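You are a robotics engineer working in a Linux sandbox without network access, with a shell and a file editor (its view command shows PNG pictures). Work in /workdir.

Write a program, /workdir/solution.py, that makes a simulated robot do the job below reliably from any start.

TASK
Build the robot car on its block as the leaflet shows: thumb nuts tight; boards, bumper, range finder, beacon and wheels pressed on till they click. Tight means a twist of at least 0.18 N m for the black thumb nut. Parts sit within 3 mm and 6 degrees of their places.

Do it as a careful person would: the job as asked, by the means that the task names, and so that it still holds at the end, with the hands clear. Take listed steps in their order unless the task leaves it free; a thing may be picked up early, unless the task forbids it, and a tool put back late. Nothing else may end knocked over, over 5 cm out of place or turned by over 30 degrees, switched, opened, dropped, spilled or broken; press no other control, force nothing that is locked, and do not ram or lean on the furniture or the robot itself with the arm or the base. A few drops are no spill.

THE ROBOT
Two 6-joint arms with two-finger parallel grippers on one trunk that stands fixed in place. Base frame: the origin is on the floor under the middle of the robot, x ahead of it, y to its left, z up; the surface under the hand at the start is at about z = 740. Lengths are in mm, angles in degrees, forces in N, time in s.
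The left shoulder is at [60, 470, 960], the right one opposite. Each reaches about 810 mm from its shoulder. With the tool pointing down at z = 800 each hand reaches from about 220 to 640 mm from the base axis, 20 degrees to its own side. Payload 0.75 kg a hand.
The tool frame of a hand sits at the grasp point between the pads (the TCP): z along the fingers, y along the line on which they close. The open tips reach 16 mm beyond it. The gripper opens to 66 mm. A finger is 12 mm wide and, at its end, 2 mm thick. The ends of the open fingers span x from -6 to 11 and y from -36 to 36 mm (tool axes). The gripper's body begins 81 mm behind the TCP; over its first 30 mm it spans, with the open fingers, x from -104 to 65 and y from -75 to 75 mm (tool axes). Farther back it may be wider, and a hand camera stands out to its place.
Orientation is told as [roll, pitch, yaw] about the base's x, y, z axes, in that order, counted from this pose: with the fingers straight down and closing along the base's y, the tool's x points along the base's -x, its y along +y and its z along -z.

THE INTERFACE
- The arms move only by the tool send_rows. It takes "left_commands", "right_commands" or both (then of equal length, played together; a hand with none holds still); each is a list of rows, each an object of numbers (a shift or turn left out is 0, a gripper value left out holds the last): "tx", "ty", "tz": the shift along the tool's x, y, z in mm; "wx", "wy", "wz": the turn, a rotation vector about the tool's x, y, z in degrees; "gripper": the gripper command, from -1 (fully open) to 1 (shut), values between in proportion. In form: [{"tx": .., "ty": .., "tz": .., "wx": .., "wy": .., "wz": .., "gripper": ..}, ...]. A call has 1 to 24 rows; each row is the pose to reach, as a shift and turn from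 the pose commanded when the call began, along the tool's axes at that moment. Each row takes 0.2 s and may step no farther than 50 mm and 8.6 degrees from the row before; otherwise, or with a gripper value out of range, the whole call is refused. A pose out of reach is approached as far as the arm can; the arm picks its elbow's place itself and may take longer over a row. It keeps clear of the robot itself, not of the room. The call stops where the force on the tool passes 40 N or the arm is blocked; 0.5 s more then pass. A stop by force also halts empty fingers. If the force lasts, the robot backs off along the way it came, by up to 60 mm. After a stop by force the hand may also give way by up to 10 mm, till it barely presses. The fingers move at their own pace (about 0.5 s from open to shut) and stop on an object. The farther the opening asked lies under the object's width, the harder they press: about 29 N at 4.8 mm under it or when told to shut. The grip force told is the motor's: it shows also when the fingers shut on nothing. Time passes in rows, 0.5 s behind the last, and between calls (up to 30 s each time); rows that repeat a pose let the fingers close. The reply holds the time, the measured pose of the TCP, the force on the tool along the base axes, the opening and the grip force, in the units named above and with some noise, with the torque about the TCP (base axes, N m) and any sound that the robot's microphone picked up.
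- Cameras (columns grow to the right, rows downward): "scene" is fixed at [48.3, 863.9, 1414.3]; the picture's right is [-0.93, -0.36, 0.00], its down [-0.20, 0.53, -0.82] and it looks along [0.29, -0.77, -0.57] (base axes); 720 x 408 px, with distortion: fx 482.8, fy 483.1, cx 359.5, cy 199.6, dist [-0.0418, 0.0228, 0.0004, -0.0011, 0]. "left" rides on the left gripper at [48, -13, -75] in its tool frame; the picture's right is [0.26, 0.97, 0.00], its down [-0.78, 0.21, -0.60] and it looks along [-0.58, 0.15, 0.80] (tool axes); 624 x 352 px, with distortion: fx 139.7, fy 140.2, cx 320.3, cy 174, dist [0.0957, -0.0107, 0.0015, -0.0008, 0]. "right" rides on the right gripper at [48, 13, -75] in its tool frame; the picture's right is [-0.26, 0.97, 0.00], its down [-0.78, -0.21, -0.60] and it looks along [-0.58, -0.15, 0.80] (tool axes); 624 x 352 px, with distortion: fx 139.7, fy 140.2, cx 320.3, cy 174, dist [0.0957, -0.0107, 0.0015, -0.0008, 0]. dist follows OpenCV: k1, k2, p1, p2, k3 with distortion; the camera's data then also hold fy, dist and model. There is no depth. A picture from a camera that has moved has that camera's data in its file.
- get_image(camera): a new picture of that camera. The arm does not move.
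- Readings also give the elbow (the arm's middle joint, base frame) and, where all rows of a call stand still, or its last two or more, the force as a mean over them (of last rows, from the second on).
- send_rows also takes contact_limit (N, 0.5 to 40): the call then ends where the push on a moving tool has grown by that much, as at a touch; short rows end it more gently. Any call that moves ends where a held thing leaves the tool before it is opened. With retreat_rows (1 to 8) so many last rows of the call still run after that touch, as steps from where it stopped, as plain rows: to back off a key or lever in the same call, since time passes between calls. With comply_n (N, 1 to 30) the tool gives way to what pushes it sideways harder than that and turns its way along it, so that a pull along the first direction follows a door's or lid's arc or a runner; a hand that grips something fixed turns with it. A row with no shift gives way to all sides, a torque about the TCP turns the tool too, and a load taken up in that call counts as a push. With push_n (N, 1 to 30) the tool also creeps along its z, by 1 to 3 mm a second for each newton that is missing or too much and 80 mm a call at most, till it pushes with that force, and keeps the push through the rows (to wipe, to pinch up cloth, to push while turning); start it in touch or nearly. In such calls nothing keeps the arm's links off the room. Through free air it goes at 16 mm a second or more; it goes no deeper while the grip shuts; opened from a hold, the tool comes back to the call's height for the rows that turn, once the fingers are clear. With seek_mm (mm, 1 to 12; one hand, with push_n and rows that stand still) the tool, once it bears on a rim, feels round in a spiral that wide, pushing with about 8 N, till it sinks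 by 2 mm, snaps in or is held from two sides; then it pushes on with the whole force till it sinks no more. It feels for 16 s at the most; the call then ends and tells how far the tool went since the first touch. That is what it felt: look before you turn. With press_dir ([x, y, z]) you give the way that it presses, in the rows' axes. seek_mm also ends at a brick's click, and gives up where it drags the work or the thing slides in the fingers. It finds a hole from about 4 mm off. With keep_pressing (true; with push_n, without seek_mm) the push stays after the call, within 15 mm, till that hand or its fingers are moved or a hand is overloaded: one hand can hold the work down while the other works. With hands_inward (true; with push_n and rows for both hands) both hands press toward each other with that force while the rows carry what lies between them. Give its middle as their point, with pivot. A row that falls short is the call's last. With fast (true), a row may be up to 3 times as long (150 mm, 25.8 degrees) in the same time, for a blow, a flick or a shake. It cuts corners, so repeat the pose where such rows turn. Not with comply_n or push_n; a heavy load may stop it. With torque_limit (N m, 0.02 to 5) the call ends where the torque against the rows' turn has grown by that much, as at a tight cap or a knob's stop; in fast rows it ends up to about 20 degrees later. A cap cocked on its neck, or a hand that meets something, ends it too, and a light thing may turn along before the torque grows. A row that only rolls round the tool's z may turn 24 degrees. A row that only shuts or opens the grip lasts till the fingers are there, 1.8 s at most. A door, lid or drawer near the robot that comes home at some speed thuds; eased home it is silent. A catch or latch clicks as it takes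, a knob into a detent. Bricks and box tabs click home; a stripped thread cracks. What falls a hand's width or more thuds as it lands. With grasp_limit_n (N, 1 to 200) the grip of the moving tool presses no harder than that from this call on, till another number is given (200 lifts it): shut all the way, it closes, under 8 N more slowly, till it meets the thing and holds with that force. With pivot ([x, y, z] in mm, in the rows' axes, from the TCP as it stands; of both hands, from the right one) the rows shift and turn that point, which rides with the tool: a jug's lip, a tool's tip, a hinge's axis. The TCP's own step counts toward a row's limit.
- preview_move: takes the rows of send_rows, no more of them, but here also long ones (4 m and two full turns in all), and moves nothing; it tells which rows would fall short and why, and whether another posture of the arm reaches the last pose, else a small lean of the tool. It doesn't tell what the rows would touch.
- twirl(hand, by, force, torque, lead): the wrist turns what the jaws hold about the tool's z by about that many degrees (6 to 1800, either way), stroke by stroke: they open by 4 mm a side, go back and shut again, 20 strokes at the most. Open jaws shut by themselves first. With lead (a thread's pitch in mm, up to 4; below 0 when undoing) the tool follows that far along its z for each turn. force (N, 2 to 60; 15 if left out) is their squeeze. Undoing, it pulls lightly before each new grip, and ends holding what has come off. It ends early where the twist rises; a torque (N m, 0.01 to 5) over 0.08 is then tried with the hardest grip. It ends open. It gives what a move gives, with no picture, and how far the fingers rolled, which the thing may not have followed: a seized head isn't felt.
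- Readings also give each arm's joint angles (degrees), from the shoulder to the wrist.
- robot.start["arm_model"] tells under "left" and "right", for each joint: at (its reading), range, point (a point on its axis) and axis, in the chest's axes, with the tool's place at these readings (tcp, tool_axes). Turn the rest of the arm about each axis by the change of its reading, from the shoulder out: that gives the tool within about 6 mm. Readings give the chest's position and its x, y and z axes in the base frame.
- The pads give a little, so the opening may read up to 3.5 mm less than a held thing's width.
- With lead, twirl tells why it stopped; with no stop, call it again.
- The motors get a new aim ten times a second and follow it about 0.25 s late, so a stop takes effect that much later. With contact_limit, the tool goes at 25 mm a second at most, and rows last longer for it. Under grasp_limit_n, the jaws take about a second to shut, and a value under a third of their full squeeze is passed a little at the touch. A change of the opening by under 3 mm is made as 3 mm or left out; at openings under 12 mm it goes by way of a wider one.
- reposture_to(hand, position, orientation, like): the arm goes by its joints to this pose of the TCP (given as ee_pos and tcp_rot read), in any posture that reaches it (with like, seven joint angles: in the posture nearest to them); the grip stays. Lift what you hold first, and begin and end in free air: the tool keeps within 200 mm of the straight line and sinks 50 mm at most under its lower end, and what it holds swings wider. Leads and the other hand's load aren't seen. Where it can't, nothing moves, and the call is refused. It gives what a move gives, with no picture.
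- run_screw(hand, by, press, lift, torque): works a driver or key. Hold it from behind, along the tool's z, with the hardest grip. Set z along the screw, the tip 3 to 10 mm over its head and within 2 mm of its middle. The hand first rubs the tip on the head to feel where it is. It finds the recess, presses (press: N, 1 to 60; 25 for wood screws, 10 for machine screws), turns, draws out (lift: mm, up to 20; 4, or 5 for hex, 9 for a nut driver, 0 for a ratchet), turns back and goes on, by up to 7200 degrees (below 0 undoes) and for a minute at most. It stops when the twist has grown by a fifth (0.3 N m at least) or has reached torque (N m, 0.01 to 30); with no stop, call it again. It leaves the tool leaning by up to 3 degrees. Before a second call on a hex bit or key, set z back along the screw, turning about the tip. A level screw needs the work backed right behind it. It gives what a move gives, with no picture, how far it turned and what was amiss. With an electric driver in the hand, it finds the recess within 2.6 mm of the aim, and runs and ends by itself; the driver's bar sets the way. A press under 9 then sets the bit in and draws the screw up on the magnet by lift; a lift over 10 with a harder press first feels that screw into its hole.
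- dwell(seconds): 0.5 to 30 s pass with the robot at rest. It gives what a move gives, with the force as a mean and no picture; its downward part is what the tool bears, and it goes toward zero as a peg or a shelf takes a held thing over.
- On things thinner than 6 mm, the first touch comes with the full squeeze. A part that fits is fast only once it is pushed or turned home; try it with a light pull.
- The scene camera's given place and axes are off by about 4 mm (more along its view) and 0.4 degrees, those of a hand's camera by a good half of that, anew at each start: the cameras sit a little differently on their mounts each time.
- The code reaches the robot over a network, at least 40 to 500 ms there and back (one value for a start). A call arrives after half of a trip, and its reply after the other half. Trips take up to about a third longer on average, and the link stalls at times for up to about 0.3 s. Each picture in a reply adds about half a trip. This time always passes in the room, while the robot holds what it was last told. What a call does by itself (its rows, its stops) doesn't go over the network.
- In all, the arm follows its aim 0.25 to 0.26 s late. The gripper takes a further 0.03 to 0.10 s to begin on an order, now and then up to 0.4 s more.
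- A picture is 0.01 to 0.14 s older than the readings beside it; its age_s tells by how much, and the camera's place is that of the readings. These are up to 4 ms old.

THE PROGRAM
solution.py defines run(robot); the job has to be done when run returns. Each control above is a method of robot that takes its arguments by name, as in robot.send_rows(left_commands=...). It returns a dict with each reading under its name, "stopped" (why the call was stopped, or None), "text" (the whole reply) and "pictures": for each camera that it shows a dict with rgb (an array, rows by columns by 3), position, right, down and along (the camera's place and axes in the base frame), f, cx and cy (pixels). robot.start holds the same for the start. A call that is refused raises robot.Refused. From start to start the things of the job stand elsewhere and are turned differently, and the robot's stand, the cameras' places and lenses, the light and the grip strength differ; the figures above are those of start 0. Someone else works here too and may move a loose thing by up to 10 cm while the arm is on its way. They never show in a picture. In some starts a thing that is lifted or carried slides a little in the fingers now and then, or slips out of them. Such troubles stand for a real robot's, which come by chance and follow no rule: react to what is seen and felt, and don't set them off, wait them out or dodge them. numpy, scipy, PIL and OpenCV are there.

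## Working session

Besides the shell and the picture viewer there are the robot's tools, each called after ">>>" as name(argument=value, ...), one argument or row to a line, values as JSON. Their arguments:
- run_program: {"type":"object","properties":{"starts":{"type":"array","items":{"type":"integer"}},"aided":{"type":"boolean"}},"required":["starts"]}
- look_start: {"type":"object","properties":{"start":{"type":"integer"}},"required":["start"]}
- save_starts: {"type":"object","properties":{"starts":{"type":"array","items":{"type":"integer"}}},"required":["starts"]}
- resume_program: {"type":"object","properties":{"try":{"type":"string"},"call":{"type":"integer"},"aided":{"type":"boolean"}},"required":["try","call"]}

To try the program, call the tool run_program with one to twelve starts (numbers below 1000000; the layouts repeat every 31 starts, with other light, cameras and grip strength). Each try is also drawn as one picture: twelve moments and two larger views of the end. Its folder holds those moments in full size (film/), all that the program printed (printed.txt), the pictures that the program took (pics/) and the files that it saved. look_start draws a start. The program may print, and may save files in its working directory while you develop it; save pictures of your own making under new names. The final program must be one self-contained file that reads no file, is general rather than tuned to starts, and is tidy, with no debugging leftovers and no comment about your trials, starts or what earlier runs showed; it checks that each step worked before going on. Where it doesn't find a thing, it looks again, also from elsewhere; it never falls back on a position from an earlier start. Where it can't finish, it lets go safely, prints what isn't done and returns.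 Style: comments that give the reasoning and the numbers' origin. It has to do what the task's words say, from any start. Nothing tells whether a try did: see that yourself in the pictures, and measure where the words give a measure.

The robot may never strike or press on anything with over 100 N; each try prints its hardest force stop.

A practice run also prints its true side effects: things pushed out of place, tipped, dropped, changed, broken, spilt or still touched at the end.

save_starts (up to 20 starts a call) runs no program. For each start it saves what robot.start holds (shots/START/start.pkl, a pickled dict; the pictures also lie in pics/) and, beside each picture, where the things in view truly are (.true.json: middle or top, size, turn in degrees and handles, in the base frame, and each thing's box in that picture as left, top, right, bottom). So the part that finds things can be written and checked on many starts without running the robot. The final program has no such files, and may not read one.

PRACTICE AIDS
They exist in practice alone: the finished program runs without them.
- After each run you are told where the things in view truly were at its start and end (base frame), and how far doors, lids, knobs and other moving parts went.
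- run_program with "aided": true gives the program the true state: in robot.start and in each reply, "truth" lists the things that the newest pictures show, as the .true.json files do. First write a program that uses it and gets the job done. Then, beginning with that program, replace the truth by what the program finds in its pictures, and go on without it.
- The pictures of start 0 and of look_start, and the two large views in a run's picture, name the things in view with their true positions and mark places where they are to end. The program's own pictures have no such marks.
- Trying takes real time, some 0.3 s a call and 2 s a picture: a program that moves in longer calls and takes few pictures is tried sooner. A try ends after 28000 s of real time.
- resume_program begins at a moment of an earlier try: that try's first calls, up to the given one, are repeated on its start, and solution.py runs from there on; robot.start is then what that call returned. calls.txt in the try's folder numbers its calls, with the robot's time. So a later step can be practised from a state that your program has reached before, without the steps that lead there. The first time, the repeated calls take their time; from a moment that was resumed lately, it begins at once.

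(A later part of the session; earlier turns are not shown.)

```bash
cd /workdir && wc -l src/*.py && cat src/e_arm.py
```

```text
   171 src/a_geometry.py
   227 src/b_models.py
   272 src/c_vision.py
   222 src/d_search.py
   307 src/e_arm.py
   192 src/f_kit.py
   237 src/g_bench.py
   233 src/h_plan.py
   424 src/i_move.py
   454 src/j_build.py
  2739 total


# ----------------------------------------------------------------------------------------------
# An arm. Its joints are: waist, shoulder, elbow, forearm roll, wrist pitch, tool roll.
# ----------------------------------------------------------------------------------------------

SHOULDERS = {"left": np.array([60.0, 470.0, 960.0]), "right": np.array([60.0, -470.0, 960.0])}
UPPER_ARM, FOREARM, HAND, BEND = 305.85, 300.0, 199.7, 11.23      # from robot.start["arm_model"]
DOWN = np.diag([-1.0, 1.0, -1.0])                                 # the tool at roll, pitch, yaw 0
# Just inside the joints' ranges. The elbow also keeps off the stretched arm and the wrist pitch off
# zero, where the robot would be free to flip the posture.
LOWEST, HIGHEST = np.array([-170, -95, 24, -168, 20, -168]), np.array([170, 69.5, 170, 168, 120, 168])
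LIMITS = LOWEST - 4, HIGHEST + (4, 0.7, 4, 4, 4, 4)      # for corrections and retreats, which aren't planned
JOINT_PACE = np.array([7, 4.5, 8, 12, 12, 16])      # degrees a row; faster moves trip the force stop
ROW_SHIFT, ROW_TURN, MOST_ROWS = 45.0, 7.7, 24      # 90 % of what a row may step
# By how many degrees each joint usually trails its aim, measured in free air: by its sag, and by
# its friction against the way it went. At the shoulder both grow with the arm's reach.
LAG = np.array([[0, 0.11], [-1.3, 0.91], [-0.36, 0.36], [0, 0.26], [-0.05, 0.17], [0, 0.2]])
LAG_SPREAD = np.array([[0.02, 0.02], [0.12, 0.08], [0.08, 0.08], [0.15, 0.07], [0.12, 0.05], [0.08, 0.06]])
SCATTER = np.array([0.45, 0.45, 0.45, 0.12, 0.12, 0.12])      # of where the tool comes to rest
STIFFNESS = np.array([70, 265, 227, 66, 66, 14])              # N m per radian, from the torques read in a push
FULLY_OPEN = 66.0
PLATFORM = (182, 878)       # x and z of its front edge, with the room that preview_move asks for


def links(side, q):
    """A point on each joint's axis, the axes, and the tool's pose."""
    waist = turn(Z * q[0])
    upper, fore = waist @ turn(Y * (q[1] + BEND)), waist @ turn(Y * (q[1] + q[2]))
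    rolled = fore @ turn(Z * q[3])
    R = rolled @ turn(Y * q[4]) @ turn(Z * q[5])
    shoulder = SHOULDERS[side]
    elbow = shoulder + UPPER_ARM * upper[:, 2]
    wrist = elbow + FOREARM * fore[:, 2]
    return (np.array([shoulder, shoulder, elbow, wrist, wrist, wrist]),
            np.array([Z, waist[:, 1], waist[:, 1], fore[:, 2], rolled[:, 1], R[:, 2]]),
            pose(wrist + HAND * R[:, 2], R))


def forward(side, q):
    return links(side, q)[2]


def backward(side, T, straightest=BEND):
    """The joint angles of a tool pose, or of an array of them, with the elbow up. If the elbow would
    have to be straighter than this, the tool falls short."""
    x, y, z = np.moveaxis(T[..., :3, 3] - HAND * T[..., :3, 2] - SHOULDERS[side], -1, 0)
    cosine = (x * x + y * y + z * z - UPPER_ARM ** 2 - FOREARM ** 2) / (2 * UPPER_ARM * FOREARM)
    elbow = np.arccos(np.clip(cosine, -1, np.cos(np.radians(straightest - BEND))))
    upper = np.arctan2(np.hypot(x, y), z) - np.arctan2(FOREARM * np.sin(elbow), UPPER_ARM + FOREARM * np.cos(elbow))
    waist = np.arctan2(y, x)
    cw, sw, cp, sp = np.cos(waist), np.sin(waist), np.cos(upper + elbow), np.sin(upper + elbow)
    forearm = (cw * cp, sw * cp, -sp), (-sw, cw, 0 * cw), (cw * sp, sw * sp, cp)
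    under, beside, along = (np.stack(axis, -1) for axis in forearm)
    tool = np.einsum("...i,...ij->j...", along, T[..., :3, :3])
    roll = np.arctan2((beside * T[..., :3, 2]).sum(-1), (under * T[..., :3, 2]).sum(-1))
    q = np.stack([waist, upper, elbow, roll, np.arccos(np.clip(tool[2], -1, 1)), np.arctan2(tool[1], -tool[0])], -1)
    return np.degrees(q) + (0, -BEND, BEND, 0, 0, 0)


def twists(side, q):
    """The six-step of the tool per degree of each joint, as columns."""
    points, axes, T = links(side, q)
    return np.r_[(np.radians(np.cross(axes, T[:3, 3] - points)) @ T[:3, :3]).T, (axes @ T[:3, :3]).T]


def leaning(side, position, lean=0.0, spin=0.0):
    """A tool pose whose fingers point down and, by lean, away from the shoulder."""
    away = heading(np.array(position) - SHOULDERS[side])
    return pose(position, turn(Z * away) @ turn(Y * -lean) @ DOWN @ turn(Z * spin))


def camera_pose(picture):
    u, _, v = np.linalg.svd(np.array([picture["right"], picture["down"], picture["along"]], float).T)
    return pose(picture["position"], u @ v)


class Failed(Exception):
    """A step didn't work, for the reason given."""


class Arm:
    """Moves the true tool, not the one that the motors tell of.

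    A Kalman filter learns the difference from every picture. Its state is: an offset of each
    joint, a shift of the base, a fixed step at the tool (the camera's mount) and a step that only
    holds near the present posture. A second filter learns each joint's sag and friction, so that
    a move can be aimed beyond its goal by just what the joint will stay behind.
    """

    LOCAL = np.array([0.4, 0.4, 0.4, 0.1, 0.1, 0.1])      # what joint offsets leave unexplained
    UNKNOWN = np.r_[[4, 2, 2, 2, 2, 2], [30, 30, 6], [1, 1, 1, 0.3, 0.3, 0.3], LOCAL]

    def __init__(self, robot, side, hear):
        self.robot, self.side, self.hear = robot, side, hear
        self.forget()
        self.lag, self.lag_covariance = LAG.ravel().copy(), np.diag(LAG_SPREAD.ravel() ** 2)
        self.tool = Node("tool", np.eye(4))
        self.fingers = [Node("finger", np.eye(4), finger_model(s), self.tool) for s in SIDES]
        self.q, self.balance, self.blur = None, np.ones(3), 1.1
        self.read(robot.start)
        self.aim, self.held = self.q.copy(), None
        self.told_mount = inverse(forward(side, self.q)) @ camera_pose(robot.start["pictures"][side])
        self.camera = Node("camera", self.told_mount, parent=self.tool)

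    # What the readings mean.

    def forget(self):
        self.error, self.covariance = np.zeros(21), np.diag(self.UNKNOWN ** 2)

    def true_pose(self, q):
        e = self.error
        return shifted(forward(self.side, q + e[:6]), e[6:9]) @ step(e[9:15] + e[15:])

    def joints(self, T):
        """The readings at which the true tool has the pose T."""
        e = self.error
        return backward(self.side, pose(-e[6:9]) @ T @ inverse(step(e[9:15] + e[15:])), LIMITS[0][2] + e[2]) - e[:6]

    def slack(self, T):
        """By how many degrees the joints keep off their limits at this pose."""
        q = self.joints(T)
        return np.minimum(q - LIMITS[0], LIMITS[1] - q).min()

    def over_platform(self, q, points):
        """How far these points of the tool keep from the arms' platform, as the robot reckons it."""
        return (apply(forward(self.side, q), points)[:, ::2] - PLATFORM).max(1).min()

    def call(self, control, **arguments):
        try:
            reply = getattr(self.robot, control)(**arguments)
        except self.robot.Refused as refusal:
            raise Failed(f"{control} was refused ({refusal})") from refusal
        for line in reply["text"].splitlines():
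            if line.startswith("heard"):
                self.hear(self, line)
        return reply

    def read(self, reply):
        angles = Rotation.from_euler("xyz", reply[self.side + "_tcp_rot"], degrees=True)
        self.reply, self.width = reply, reply[self.side + "_grip_width"]
        self.stand(backward(self.side, pose(reply[self.side + "_ee_pos"], angles.as_matrix() @ DOWN)), self.width)

    def stand(self, q, width):
        """Put the nodes where they are at these readings. The local error fades over 40 degrees."""
        if self.q is not None:
            kept = np.r_[np.ones(15), np.full(6, np.exp(-norm(q - self.q) / 40))]
            self.error *= kept
            self.covariance = self.covariance * np.outer(kept, kept) + np.diag((1 - kept ** 2) * self.UNKNOWN ** 2)
        self.q, self.tool.T = q, self.true_pose(q)
        for s, finger in zip(SIDES, self.fingers):
            finger.T = flat(0, s * width / 2, 0)

    def look(self):
        picture = self.call("get_image", camera=self.side)["pictures"][self.side]
        self.stand(backward(self.side, camera_pose(picture) @ inverse(self.told_mount)), self.width)
        return picture

    def view(self, picture=None):
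        return View(picture or self.look(), self.camera, self.balance, self.blur)

    def sight(self, view, nodes, free, wanted, reaches=(6, 3), guess=None):
        """Fit a picture with the tool free too, and learn from where the tool turns out to be."""
        before = self.true_pose(self.q)
        J = np.c_[twists(self.side, self.q + self.error[:6]), np.r_[before[:3, :3].T, np.zeros((3, 3))],
                  np.eye(6), np.eye(6)]
        S = J @ self.covariance @ J.T
        self.tool.expected, self.tool.covariance = before, S
        self.tool.T = before if guess is None else guess
        agreement = fit([view], nodes, [self.tool] + free, wanted, reaches)
        gain = self.covariance @ J.T @ np.linalg.inv(S)
        self.covariance = self.covariance - gain @ (S - self.tool.covariance) @ gain.T
        for _ in range(3):
            self.error = self.error + gain @ step_of(inverse(self.true_pose(self.q)) @ self.tool.T)
        return agreement

    # Moving.

    def balanced(self):
        """The aim at which the arm just carries itself where it is."""
        return self.q + self.trailing(self.q, np.zeros(6)) @ self.lag

    def relax(self, kept=0.0):
        """Stop pushing but for what is kept, without moving: the joints' friction holds the arm on either side
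        of this aim. Near its full reach it would jerk if the aim jumped there."""
        goal = self.balanced() + kept
        self.send([*np.linspace(self.aim, goal, 2 + int(4 * self.rows(self.aim, goal)))[1:], goal])

    def anchor(self, tries=3):
        """Make the commanded pose known again: rows count from it, and no reading tells it.
        Right beside the robot's own body that is refused; then the hand moves off it first."""
        self.aim = self.balanced()
        T = forward(self.side, self.aim)
        angles = Rotation.from_matrix(T[:3, :3] @ DOWN).as_euler("xyz", degrees=True)
        try:
            self.read(self.call("reposture_to", hand=self.side, position=T[:3, 3].tolist(), orientation=angles.tolist(),
                                like=list(map(float, self.reply[self.side + "_joint angles"]))))
        except Failed:
            if tries == 1:
                raise
            away = dict(zip(("tx", "ty", "tz"), ((8, 0, 12) @ T[:3, :3]).tolist()))
            self.read(self.call("send_rows", **{self.side + "_commands": [away, away]}))
            self.anchor(tries - 1)

    def rows(self, a, b):
        """How many rows the tool needs between two sets of joint angles."""
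        six = step_of(inverse(forward(self.side, a)) @ forward(self.side, b))
        return max(norm(six[:3]) / ROW_SHIFT, norm(six[3:]) / ROW_TURN)

    def halves(self, a, b):
        """The aims that lead from a to b, with each step halved till it is 96 % of a row at most."""
        return [b] if self.rows(a, b) < 1.07 else self.halves(a, (a + b) / 2) + self.halves((a + b) / 2, b)

    def send(self, aims, width=None, **options):
        """Send joint aims as rows. Returns why the robot stopped, or None."""
        aims = [q for a, b in zip([self.aim, *aims], aims) for q in self.halves(a, b)]
        for first in range(0, len(aims), MOST_ROWS):
            part, origin = aims[first:first + MOST_ROWS], inverse(forward(self.side, self.aim))
            rows = [dict(zip(("tx", "ty", "tz", "wx", "wy", "wz"), step_of(origin @ forward(self.side, q)).tolist()))
                    for q in part]
            if width is not None:
                for row in rows:
                    row["gripper"] = float(np.clip(1 - 2 * width / FULLY_OPEN, -1, 1))
            self.read(self.call("send_rows", **{self.side + "_commands": rows}, **options))
            self.aim = np.array(part[-1])
            if stopped := self.reply["stopped"] or ("out of reach" if "out of reach" in self.reply["text"] else None):
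                self.anchor()
                return stopped
        return None

    def follow(self, path, pace=1.0, width=None, free=True, **options):
        """Run through a list of joint readings, easing in and out. In free air, learn from the end."""
        path = np.vstack([path[0], np.clip(path[1:], *LIMITS)])
        rows = [max(self.rows(a, b), *np.abs(b - a) / JOINT_PACE, 1e-6) for a, b in zip(path, path[1:])]
        times = np.r_[0, np.cumsum(rows)] / (0.9 * pace)
        count = int(np.ceil(times[-1] + min(2.5, 1.5 * times[-1])))
        speed = np.minimum(3, np.minimum(np.arange(1, count + 1), np.arange(count, 0, -1)))
        at = np.cumsum(speed) / speed.sum() * times[-1]
        aims, last, way = [] if width is None else [self.aim], self.q, np.zeros(6)      # the jaws move first
        ahead = self.aim - self.q
        for q in np.array([np.interp(at, times, joint) for joint in path.T]).T:
            moves = np.abs(q - last) > 0.04
            way = np.where(moves, np.sign(q - last), way)
            ahead = np.where(moves, self.trailing(q, way) @ self.lag, ahead)
            last = np.where(moves, q, last)
            aims.append(np.minimum(last + ahead, HIGHEST + (6, 0.3, 6, 6, 5, 6)))
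        travel = norm((path[-1] - path[0])[:5])
        self.lag_covariance += np.diag((LAG_SPREAD * (1, 0.4)).ravel() ** 2) * (0.01 + travel / 100)
        stopped = self.send(aims + aims[-1:], width, **options)
        if free and not stopped:
            self.learn_lag(way)
        return stopped

    def learn_lag(self, way):
        """Each joint that has moved now trails its aim by its sag and half its dead band."""
        moved = np.nonzero(way)[0]
        H = self.trailing(self.q, way)[moved]
        to_joints = np.linalg.inv(twists(self.side, self.q))[moved] * SCATTER
        S = H @ self.lag_covariance @ H.T + to_joints @ to_joints.T + np.eye(len(moved)) * 0.06 ** 2
        gain = self.lag_covariance @ H.T @ np.linalg.inv(S)
        surprise = (self.aim - self.q)[moved] - H @ self.lag
        if surprise @ np.linalg.solve(S, surprise) < 25:          # else something was touched
            self.lag += gain @ surprise
            self.lag_covariance -= gain @ H @ self.lag_covariance

    def trailing(self, q, way):
        """The matrix that turns the lag's twelve numbers into degrees at each joint."""
        points, _, T = links(self.side, q)
        masses = np.array([points[2], points[3], T[:3, 3] - 130 * T[:3, 2]]) - points[0]
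        lever = (masses @ turn(Z * q[0])[:, 0]) @ (0.6, 0.55, 1.0) / 1000      # 1 near the full reach
        rows = np.c_[np.ones(6), way]
        rows[1] *= lever, 0.17 + 0.83 * lever
        return block_diag(*rows)

    def motions(self, q, point):
        """The shift of a point of the room that rides with the tool, and the turn, per degree of each joint."""
        points, axes, _ = links(self.side, q + self.error[:6])
        return np.r_[np.radians(np.cross(axes, point - self.error[6:9] - points)).T, axes.T]

    def bearing(self, q, point, force):
        """How far beyond q the joints have to aim for the tool to push with a force at a point."""
        return np.degrees(np.degrees(self.motions(q, point)[:3].T @ force / 1000) / STIFFNESS)

    def arc(self, goal, start=None):
        """The path on which all joints turn evenly."""
        return np.linspace(self.q if start is None else self.joints(start), self.joints(goal), 16)

    def line(self, goal, start=None):
        """The path on which the tool goes straight."""
        start = self.true_pose(self.q) if start is None else start
        six = step_of(inverse(start) @ goal)
        return np.array([self.joints(start @ step(six * share)) for share in np.linspace(0, 1, 12)])

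    def miss(self, goal, point=(0, 0, 0)):
        """How far a point of the tool is from where it would be at the goal, in the room's axes."""
        return apply(goal, point) - apply(self.tool.T, point)

    def settle(self, goal, tolerance=(0.3, 0.3, 0.6), point=(0, 0, 0), tries=6, free=True):
        for _ in range(tries):
            if norm(self.miss(goal, point) / tolerance) < 1 and norm(turn_of(inverse(goal) @ self.tool.T)) < 0.7:
                return True
            if self.follow(self.line(goal), 0.4, free=free):
                return False
        return norm(self.miss(goal, point) / tolerance) < 1

    def grip(self, width, **options):
        return self.send([self.aim], width, **options)
```

```bash
cd /workdir && cat src/j_build.py
```

```text
# ----------------------------------------------------------------------------------------------
# Building.
# ----------------------------------------------------------------------------------------------

# A part goes in from about 1 mm off, and the arm scatters by half of that.
# The third number turns it, by so many mm at its ends.
PECKS = [(0, 0, 0), (0, 0, 0), *[(*p, 0) for p in circle((0, 0), 1.1, 6)[[0, 3, 1, 4, 2, 5]]], (0, 0, 1), (0, 0, -1),
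         *[(*p, k % 3 - 1) for k, p in enumerate(circle((0, 0), 2.1, 11)[np.arange(11) * 4 % 11])]]
TIGHT = 0.18            # N m, from the task
MOST_TILT = 4.0         # degrees at which a part still goes into guides that leave it 2 mm
MOST_STEPS, MOST_TROUBLES = 32, 8             # for one part


def tilted(T, angle):
    return [pose(T[:3, 3], turn((x, y, 0)) @ T[:3, :3]) for x, y in circle((0, 0), angle, 8)]


class Builder(Handler):
    """Takes the parts in order, fits each in its own way and checks it."""

    def __init__(self, robot):
        super().__init__(robot)
        self.done, self.leg, self.leadings_left = [], None, 10

    def seat(self, part):
        """What goes on the deck goes where the deck really is."""
        on_deck = self.deck.fitted and part.seat[2, 3] == DECK_TOP and not part.thread
        return (self.deck.world() @ inverse(self.deck.seat) if on_deck else self.chassis.T) @ part.seat

    def next_leg(self, part):
        """If a loose part leaves no room for a grip, that part is taken out of the way first."""
        seats, obstacles = part.twins(self.seat(part)), self.obstacles(part)
        loose = [p for p in self.parts if p in obstacles and not p.fitted]
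        for goals in (seats, [T for seat in seats for T in tilted(seat, MOST_TILT)]):
            if leg := plan(self.arms, part, goals, obstacles):
                return leg
            if wish := plan(self.arms, part, goals, [node for node in obstacles if node not in loose]):
                for other in loose:
                    if np.isinf(crowding(part, wish.start, wish.grip, False, [other])):
                        if leg := plan(self.arms, other, [], self.obstacles(other)):
                            return leg
        raise Failed(f"no hand has the reach and the room for the {part.name}")

    def install(self, part):
        """After any trouble the hand is freed and the part looked for anew."""
        handled, troubles, failed = part, 0, None
        for _ in range(MOST_STEPS):
            self.leg = None
            try:
                if not (handled.found and part.found):
                    self.recover(part if handled.found else handled)
                    if failed and norm(failed.part.centre() - apply(failed.start, failed.part.middle)) < 8:
                        failed.part.distrust(failed.grip)      # it lies as before, so the same would happen again
                    failed = None
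                    continue
                self.reseat()
                if part.axis[1] and not part.votes:
                    self.face_out(part)
                leg = self.leg = self.next_leg(part)
                handled = leg.part
                note("leg", handled.name, leg.arm.side, leg.cost, leg.last, "lean", [round(np.degrees(np.arccos(-(T @ leg.grip.T)[2, 2].clip(-1, 1)))) for T in (leg.start, leg.end)], apply(leg.grip.T, PINCH), "slant", leg.grip.slant, "ROUGH" * leg.grip.rough)
                if self.approach(leg):
                    self.pick(leg.arm, leg.part, leg.grip)
                    if leg.last:
                        return self.insert(leg.arm, part, part.twin(self.seat(part), leg.end))
                    self.set_down(leg.arm, leg.end)
            except Failed as trouble:
                print(f"Trouble: {trouble}.")
                note("TROUBLE", trouble)
                if failed := self.leg:
                    self.withdraw(failed)
                handled.found, troubles = False, troubles + (1 if self.leg else 3)      # a search is thorough
                if troubles >= MOST_TROUBLES:
                    break
        raise Failed(f"the {part.name} couldn't be fitted")

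    def refit(self):
        """Fit anew what has popped out of its catch, up to three times."""
        for part in self.done * 3:
            if part.push and not part.clicked:
                print(f"Trouble: the {part.name} has come loose.")
                part.fitted = part.found = False
                self.install(part)

    def recover(self, part):
        """Find a part again, and then whatever that search has shown to be gone."""
        others = [other for other in self.parts if other.found]
        try:
            self.look_for(part)
        except Failed:
            if not self.lies_in_guides(part):
                raise
        finally:
            self.round_up(others)

    def lies_in_guides(self, part):
        """A part that has the colour of what lies under it only shows by its edges."""
        part.T, part.found = self.seat(part), True
        views = [e.view for e in self.close_looks(part, part.centre())]
        agreement = self.jostle(part, views, self.with_last(part))
        note("IN GUIDES?", part.name, agreement, step_of(inverse(self.seat(part)) @ part.T))
        part.found = agreement > 1.5 * AGREES
        return part.found

    def look_at_car(self):
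        self.follow_chassis(self.glances(self.round_about(self.chassis.centre() + Z * 30, 110, (-120, 0, 120))))

    def reseat(self):
        """Lead the car back between the block's lips and 3 mm on, by the stud or nut at the end that is
        farther out. Where there is no room for that any more, it is built where it lies."""
        def back(nut):
            return ((self.block.T - self.chassis.T) @ (*nut.seat[:2, 3], 0, 1))[:3] * (1, 1, 0)

        while self.leadings_left and not np.allclose(self.chassis.T, self.block.T):
            nut = max((part for part in self.parts if part.thread), key=lambda part: norm(back(part)))
            self.leadings_left -= 1
            if way := stroke(self.arms, nut, self.seat(nut), self.obstacles(nut)):
                (arm, grip, yaws), height = way, nut.T[2, 3] if nut.fitted else DECK_TOP - 3
                handle = self.chassis.T @ flat(*nut.seat[:2, 3], height, np.median(yaws)) @ grip.T
                self.lead(arm, handle, shifted(handle, back(nut) * (1 + 3 / norm(back(nut)))), grip.width + NUT_PLAY)
                self.look_at_car()

    def straighten(self, clamp):
        """The clamp turns freely on its stud till the nut is tight, and the deck is going to cover it."""
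        for _ in range(4):
            views = [e.view for e in self.glances(self.round_about(clamp.centre(), 90, (-120, 0, 120)))]
            for view in views[:1]:
                snap(view, self.with_last(clamp), [clamp], clamp, np.outer(evenly(20, 2), np.eye(6)[5]), 28)
            clamp.expect(np.multiply(IN_SEAT, (1, 1, 1, 1, 1, 3)))
            fit(views, self.with_last(clamp), [clamp], [clamp])
            seats, angle = clamp.twins(self.seat(clamp)), clamp.off(self.seat(clamp))[1]
            note("clamp", angle)
            if angle < 2.5 or not (leg := cheapest(self.arms, clamp, clamp.grips, [], seats, self.obstacles(clamp))):
                break
            yaw = turn_of(inverse(leg.start) @ clamp.twin(leg.end, leg.start))[2]
            goal = leg.start @ flat(0, 0, 0, yaw + 2 * np.sign(yaw))      # it stays up to 4 degrees behind the pads
            self.lead(leg.arm, leg.start @ leg.grip.T, goal @ leg.grip.T, leg.grip.opening)
        if angle > 6:
            self.done.remove(clamp)

    def lead(self, arm, handle, goal, opening):
        """Move something without lifting it; a look has to tell what came of it. Its friction holds the
        soft arm back, so that aims on by what is missing."""
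        with contextlib.suppress(Failed):
            self.use(arm)
            self.travel(arm, backed(handle, STANDOFF), opening)
            self.sight_car(arm, arm.view())
            arm.settle(handle, (1.2, 1.2, 1.5), PINCH, 3)
            arm.grip(0)
            aim = goal
            for _ in range(3):
                arm.follow(arm.line(aim), 0.15, free=False)
                note("leading", arm.width, goal[:3, 3] - handle[:3, 3], arm.miss(goal, PINCH))
                aim = shifted(aim, arm.miss(goal, PINCH).clip(-6, 6) * (0.7, 0.7, 0))
            self.let_go(arm, opening)

    def withdraw(self, leg):
        """Free the hand: a part that it still holds goes back to where it was taken from, unless it is caught."""
        arm, part = leg.arm, leg.arm.held
        if part and arm.width > 5:
            try:
                self.draw_out(arm, part.out * (part.entry + HOVER), 0.25)
                return self.set_down(arm, leg.start)
            except Failed as trouble:
                print(f"Trouble: {trouble}.")
                note("TROUBLE in withdrawing", trouble)
        self.let_go(arm, max(arm.width + RELEASE, leg.grip.opening))

    def pecks(self, arm, seat, mouth=(0, 0, 0)):
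        """Lower the held part again and again, each time a little beside, and yield where its mouth
        has got to. Sliding it about on the rim instead would drag the chassis along."""
        part = arm.held
        axes, entry = np.c_[X, np.cross(part.out, X), part.out], part.entry

        def above(height, x=0.0, y=0.0, twist=0.0):
            yaw = np.degrees(twist / part.reach) * bool(part.period)
            return self.holding(arm, shifted(seat @ flat(0, 0, 0, yaw), axes @ (x, y, height)))

        def off():
            return (apply(part.world(), mouth) - apply(seat, mouth)) @ axes

        self.travel(arm, above(entry + HOVER))
        self.watch(arm, 0.4)
        for count, beside in enumerate(PECKS):
            if not self.has_room(arm, shifted(seat, part.out * 3)):
                raise Failed(f"the {part.name} has slid too far in the jaws")
            self.go(arm, above(entry + 5, *beside), 0.25)
            if count % 3 == 0:
                self.watch(arm, 0.4)
            self.go(arm, above(max(entry - 9, -2), *beside), 0.1, free=False)
            note("peck", np.array(beside), off())
            yield off()
            self.go(arm, above(entry + 10, *off()[:2], beside[2]), free=False)
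        raise Failed(f"the {part.name} doesn't go in")

    def insert(self, arm, part, seat):
        """Only at the very end of the arm's reach does a part go in tilted."""
        goal = max([seat] + tilted(seat, MOST_TILT / 2) + tilted(seat, MOST_TILT),
                   key=lambda T: min(arm.slack(self.holding(arm, shifted(T, -Z * 2))), 1.2))
        note("TILTED", turn_of(goal @ inverse(seat)), arm.slack(self.holding(arm, shifted(goal, -Z * 2)))) if goal is not seat else None
        (self.hinge if part is self.deck else self.click_in if part.push else self.lower_in)(arm, goal)
        wide = np.vstack([apply(backed(arm.tool.T, by), hand_points(part.grip.opening)[0]) for by in (0, 20, STANDOFF)])
        spare = np.inf if clearance(self.obstacles(part), wide) > 3 else RELEASE
        self.let_go(arm, min(part.grip.opening, part.grip.width + spare), self.chassis)
        self.verify(arm, part, shifted(seat, Z * part.thread))

    def lower_in(self, arm, seat):
        """Heights are known to 2.5 mm or so; a part is in once it is 4 mm under the rim. If it sticks on a
        stud, pulling it up would lift the car, while it slides the rest of the way once it is let go."""
        part = arm.held

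        def height():
            return part.world()[2, 3] - seat[2, 3]

        for off in self.pecks(arm, seat):
            if off[2] < max(part.entry - 4, part.thread + 3.5):
                home = shifted(seat, (*off[:2], part.thread - 3))
                self.go(arm, self.holding(arm, home), 0.2, free=False)
                note("lowered", height())
                if height() < part.thread + 4:
                    return
                self.watch(arm)               # it may have slid up in the jaws instead
                note("seen at", height())
                if height() < part.entry - 4:
                    return self.go(arm, self.holding(arm, home), 0.2, free=False)

    def click_in(self, arm, seat):
        """The guides are too low to tell their rim from the catch for sure, but the click tells.
        The part is pressed where it lands lower than it has so far, and now and then in any case."""
        part, rim, presses = arm.held, arm.held.entry + 0.3, 0
        stray = X * 0.8 * abs(part.out[1])        # mm that the arm gives to the rear as it goes sideways with a wheel
        try:
            for count, off in enumerate(self.pecks(arm, shifted(seat, -stray))):
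                if not part.clicked and (off[2] < rim - 1.3 or count % 4 == 3):
                    self.press(arm, part)
                    rim, presses = min(rim, off[2] + 0.6), presses + 1
                    if presses == 4:              # a new grip is more promising than a fifth push
                        raise Failed(f"the {part.name} doesn't click")
                    if not part.clicked:          # the push may have turned it in the jaws
                        self.watch(arm)
                if part.clicked:
                    return
        except Failed:
            if not part.clicked:                  # what has clicked must never be pulled at
                raise

    def press(self, arm, part):
        """Push ever harder till the part clicks, then ease off. A catch holds less than the arm's friction,
        so 4 N stay on it till the jaws open."""
        start, goal = arm.q.copy(), arm.q.copy()
        newton = arm.bearing(start, part.centre(), -part.out)
        for force in range(9, part.push + 1, 4):
            last, goal = goal, start + force * newton
            stopped = arm.follow([last, goal], 0.3, free=False)
            note("press", force, int(part.clicked), stopped and stopped[:60], arm.reply[arm.side + "_contact_force"], arm.reply[arm.side + "_wrist_torque"], (arm.q - start).round(1))
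            if stopped:                       # the robot has eased off by itself
                return
            if part.clicked:
                break
        arm.relax(4 * newton * part.clicked)

    def hinge(self, arm, seat):
        """Thread the deck on the front stud with its rear end up, then swing that down on the other."""
        deck, front = arm.held, seat @ flat(-75, 0, 0)

        def swung(rear_up, beside=0.0):
            return front @ step((0, 0, 0, 0, -np.degrees(rear_up / 150), np.degrees(beside / 150))) @ flat(75, 0, 0)

        def over(x):
            """Where the hole at x is; the deck may tip in the jaws, so this takes a look."""
            self.watch(arm)
            note("hole", x, apply(inverse(seat) @ deck.world(), (x, 0, 0)))
            return apply(inverse(seat) @ deck.world(), (x, 0, 0))

        off = next(off for off in self.pecks(arm, swung(10), (-75, 0, 0))
                   if off[2] < deck.entry - 4 and over(-75)[2] < deck.entry - 3)
        off, drift = np.r_[off[:2] / 3, deck.entry - 7], 0.0      # most of that is the hole's play, not an error
        for beside in (0, 0, 0, 1.2, -1.2, 2.4, -2.4):
            self.go(arm, self.holding(arm, shifted(swung(12, beside - drift), off)), 0.2, free=False)
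            self.go(arm, self.holding(arm, shifted(swung(1, beside - drift), off)), 0.1, free=False)
            if (hole := over(75))[2] < deck.entry - 2.5:
                return self.go(arm, self.holding(arm, shifted(seat, (*off[:2], -2.5))), 0.2, free=False)
            drift += 0.7 * (hole[1] - off[1] - beside)      # a hole that misses glides off to that side
        raise Failed("the deck doesn't go on the rear stud")

    def verify(self, arm, part, seat):
        """A part is in its seat if it has clicked, or unless it clearly shows to be somewhere else.
        One picture can mislead along its view, so a doubt is settled from round about."""
        def misfit(views, nodes):
            part.T = home
            part.expect(IN_SEAT, pose(part.centre()))
            seated = fit(views, nodes, [part], [part])[part][0]
            part.T = released
            elsewhere = self.jostle(part, views, nodes)
            shift = apply(part.T, part.middle) - apply(seat, part.middle)
            yaw = np.radians(turn_of(inverse(seat) @ part.T)[2]) * bool(part.period)
            note("placed", part.name, seated, "else", elsewhere, shift, np.degrees(yaw))
            off = max(shift[2], norm(shift) / 2, abs(yaw) * part.reach)
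            return off * clearly_better(elsewhere, max(seated, 0.75 * AGREES))

        seat = inverse(self.chassis.T) @ part.twin(seat, part.world())
        view, released, part.T = arm.view(), part.T, seat
        part.expect(IN_SEAT, pose(part.centre()))
        car_agrees, home = self.sight_both(arm, part, view)[1], part.T
        note("car", car_agrees)
        if moved := car_agrees < 1.3 * AGREES:
            self.look_at_car()
        if not part.push and (moved or misfit([view], self.scene(arm, part)) > 2.5):
            if (off := misfit([e.view for e in self.close_looks(part, part.centre())], self.with_last(part))) > 2.5:
                raise Failed(f"the {part.name} sits {off:.0f} mm high or askew")
        part.T, part.fitted = home, True

    def tighten(self, nut):
        """Whether a nut has gone down only shows from the side."""
        for _ in range(4):
            self.reseat()
            if not (way := stroke(self.arms, nut, self.seat(nut), self.obstacles(nut))):
                raise Failed(f"no hand has room to turn the {nut.name}")
            arm, grip, yaws = way
            try:
                self.screw(nut, arm, grip, yaws)
                for T in itertools.islice(self.viewpoints(arm, nut.centre(), 60, (0, 40, -40), 40), 1):
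                    self.travel(arm, T)
                return self.verify(arm, nut, self.seat(nut))
            except Failed as trouble:
                print(f"Trouble: {trouble}.")
                note("TROUBLE", trouble)
                self.let_go(arm, grip.width + 14)
                self.look_at_car()
        raise Failed(f"the {nut.name} isn't tight")

    def screw(self, nut, arm, grip, yaws):
        """Run a nut down stroke by stroke, counting its turns, then turn on till the jaws slip, which they
        do at 0.4 N m or so."""
        seat, opening, longest = self.seat(nut), grip.width + NUT_PLAY, yaws[0] - yaws[-1]

        def height():
            return nut.T[2, 3] - DECK_TOP

        def sink(by):
            nut.T = shifted(nut.seat, Z * np.clip(height() - by, 0, nut.thread))

        def tools(span):
            """Aimed 1 mm low, so that the hand never lifts the car by the nut."""
            return np.array([seat @ flat(0, 0, height() - 1, yaw) @ grip.T for yaw in yaws if yaw <= yaws[-1] + span])

        def swing(span, width, pieces=1, enough=np.inf, **options):
            """Go back with open jaws, then clockwise. Returns the torque read after each piece."""
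            path, twists = arm.joints(tools(span)), []
            back = arm.joints(tools(longest))[::-1]
            back = back[np.abs(back - arm.q).sum(1).argmin():len(path)]
            self.check(arm, arm.follow(np.vstack([arm.q, back[1:], path[0]]), width=opening))
            for piece in np.array_split(path[1:], pieces):
                stopped = arm.follow(np.vstack([arm.q, piece]), width=width, free=False, **options)
                twists.append(np.nan if stopped else arm.reply[arm.side + "_wrist_torque"][2])
                if twists[-1] >= enough:
                    break
            note(span, stopped and stopped[:70], height(), arm.width, np.array(twists), arm.miss(tools(span)[-1], PINCH))
            if arm.width < grip.width - 4:
                raise Failed(f"the jaws missed the {nut.name}")
            return np.array(twists)

        def look():
            agreement = self.sight_car(arm, arm.view())
            note("car", agreement)
            if agreement < AGREES:
                raise Failed("the car isn't where it was")

        sink(0)
        note("stroke", arm.side, np.degrees(np.arccos(-grip.T[2, 2])), yaws[0], yaws[-1], height())
        self.use(arm)
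        self.travel(arm, backed(tools(0)[0], STANDOFF), opening)
        look()
        arm.settle(tools(0)[0], (1.2, 1.2, 1.5), PINCH, 3)
        count = 0
        while height() > 0.4:
            # In a long stroke the jaws would walk off a tight nut, so the last turns stop at a rising twist.
            span, count = min(longest, max(height() * 360 - 100, 36)), count + 1
            if np.isnan(swing(span, 0, **({"torque_limit": 0.15} if height() < 2.5 else {}))[0]):
                break
            sink(span / 360)
            if count % (1 + 280 // longest) == 0:
                look()
        # The torque that is read holds the joints' friction; strokes with open jaws tell how much at most.
        # The knurl makes the jaws' hold rise and fall every 30 degrees, so it is read thrice a stroke. Jaws
        # that slip for longer than that would walk off the nut and drag the car along.
        friction, twists = np.nanmax([0, *swing(36, opening, 3), *swing(36, opening, 3)]), np.zeros(2)
        while len(twists) < 1400 // min(longest, 36) and sum(twists >= TIGHT) < 10 and sum(twists >= 1.5 * TIGHT) < 3:
            twists = np.append(twists, np.nan_to_num(swing(36, 0, 3, friction + TIGHT) - friction).max())
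            sink(min(longest, 36) / 360)
        note("twists", twists[twists > 0.1])
        self.let_go(arm, opening)
        if sorted(twists)[-2] < TIGHT:
            raise Failed(f"the {nut.name} didn't get tight")
        print(f"The {nut.name} took a twist of {sorted(twists)[-2]:.2f} N m.")

    def review(self):
        """Look at both ends of the finished car from both sides. Returns the outer parts that never show."""
        outside = [part for part in self.parts if part.seat[2, 3] > 30 or "wheel" in part.name]
        best = dict.fromkeys(outside, 0.0)
        for arm, end in itertools.product(self.arms, (-90, 40)):
            self.use(arm)
            for T in itertools.islice(self.viewpoints(arm, self.deck.centre() + X * end, 150, (0, 30, -30), 35), 1):
                self.travel(arm, T, FULLY_OPEN)
                seen = arm.sight(arm.view(), self.known() + arm.fingers, [], self.car())
                best = {part: max(best[part], seen[part][0]) for part in outside}
        note("review", {part.name: round(agreement, 2) for part, agreement in best.items()})
        return [part for part in outside if best[part] < 1.5 * AGREES]

    def build(self):
        self.find_all(self.survey())
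        self.round_up(self.parts)
        checkpoint(self, "found")  # dev
        self.assemble()  # dev

    def assemble(self):  # dev
        for part in self.parts:
            if part.fitted: continue  # dev
            if part is self.deck:
                self.reseat()
                self.straighten(self.part("motor clamp"))
            self.install(part)
            if part.thread:
                self.tighten(part)
            self.done.append(part)
            self.refit()
            checkpoint(self, part.name)  # dev
        self.reseat()
        for part in self.review():
            self.done.remove(part)

    def rest(self):
        """Put down what a hand still holds, and take both hands away from the car, first aside and then up."""
        for arm in self.arms:
            with contextlib.suppress(Failed):
                if arm.held:
                    self.withdraw(self.leg)
                self.travel(arm, station(arm.side, *PARKED), FULLY_OPEN)
        for arm in self.arms:
            with contextlib.suppress(Failed):
                self.travel(arm, station(arm.side, *AT_EASE))


def run(robot):
    builder = Builder(robot)
    try:
        builder.build()
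    except Exception as trouble:              # whatever it is, the hands have to let go safely
        print(f"Stopped: {trouble}.")
    builder.rest()
    missing = [part.name for part in builder.parts if part not in builder.done or (part.push and not part.clicked)]
    print("Not done: " + ", ".join(missing) + "." if missing else "The car is built.")
```

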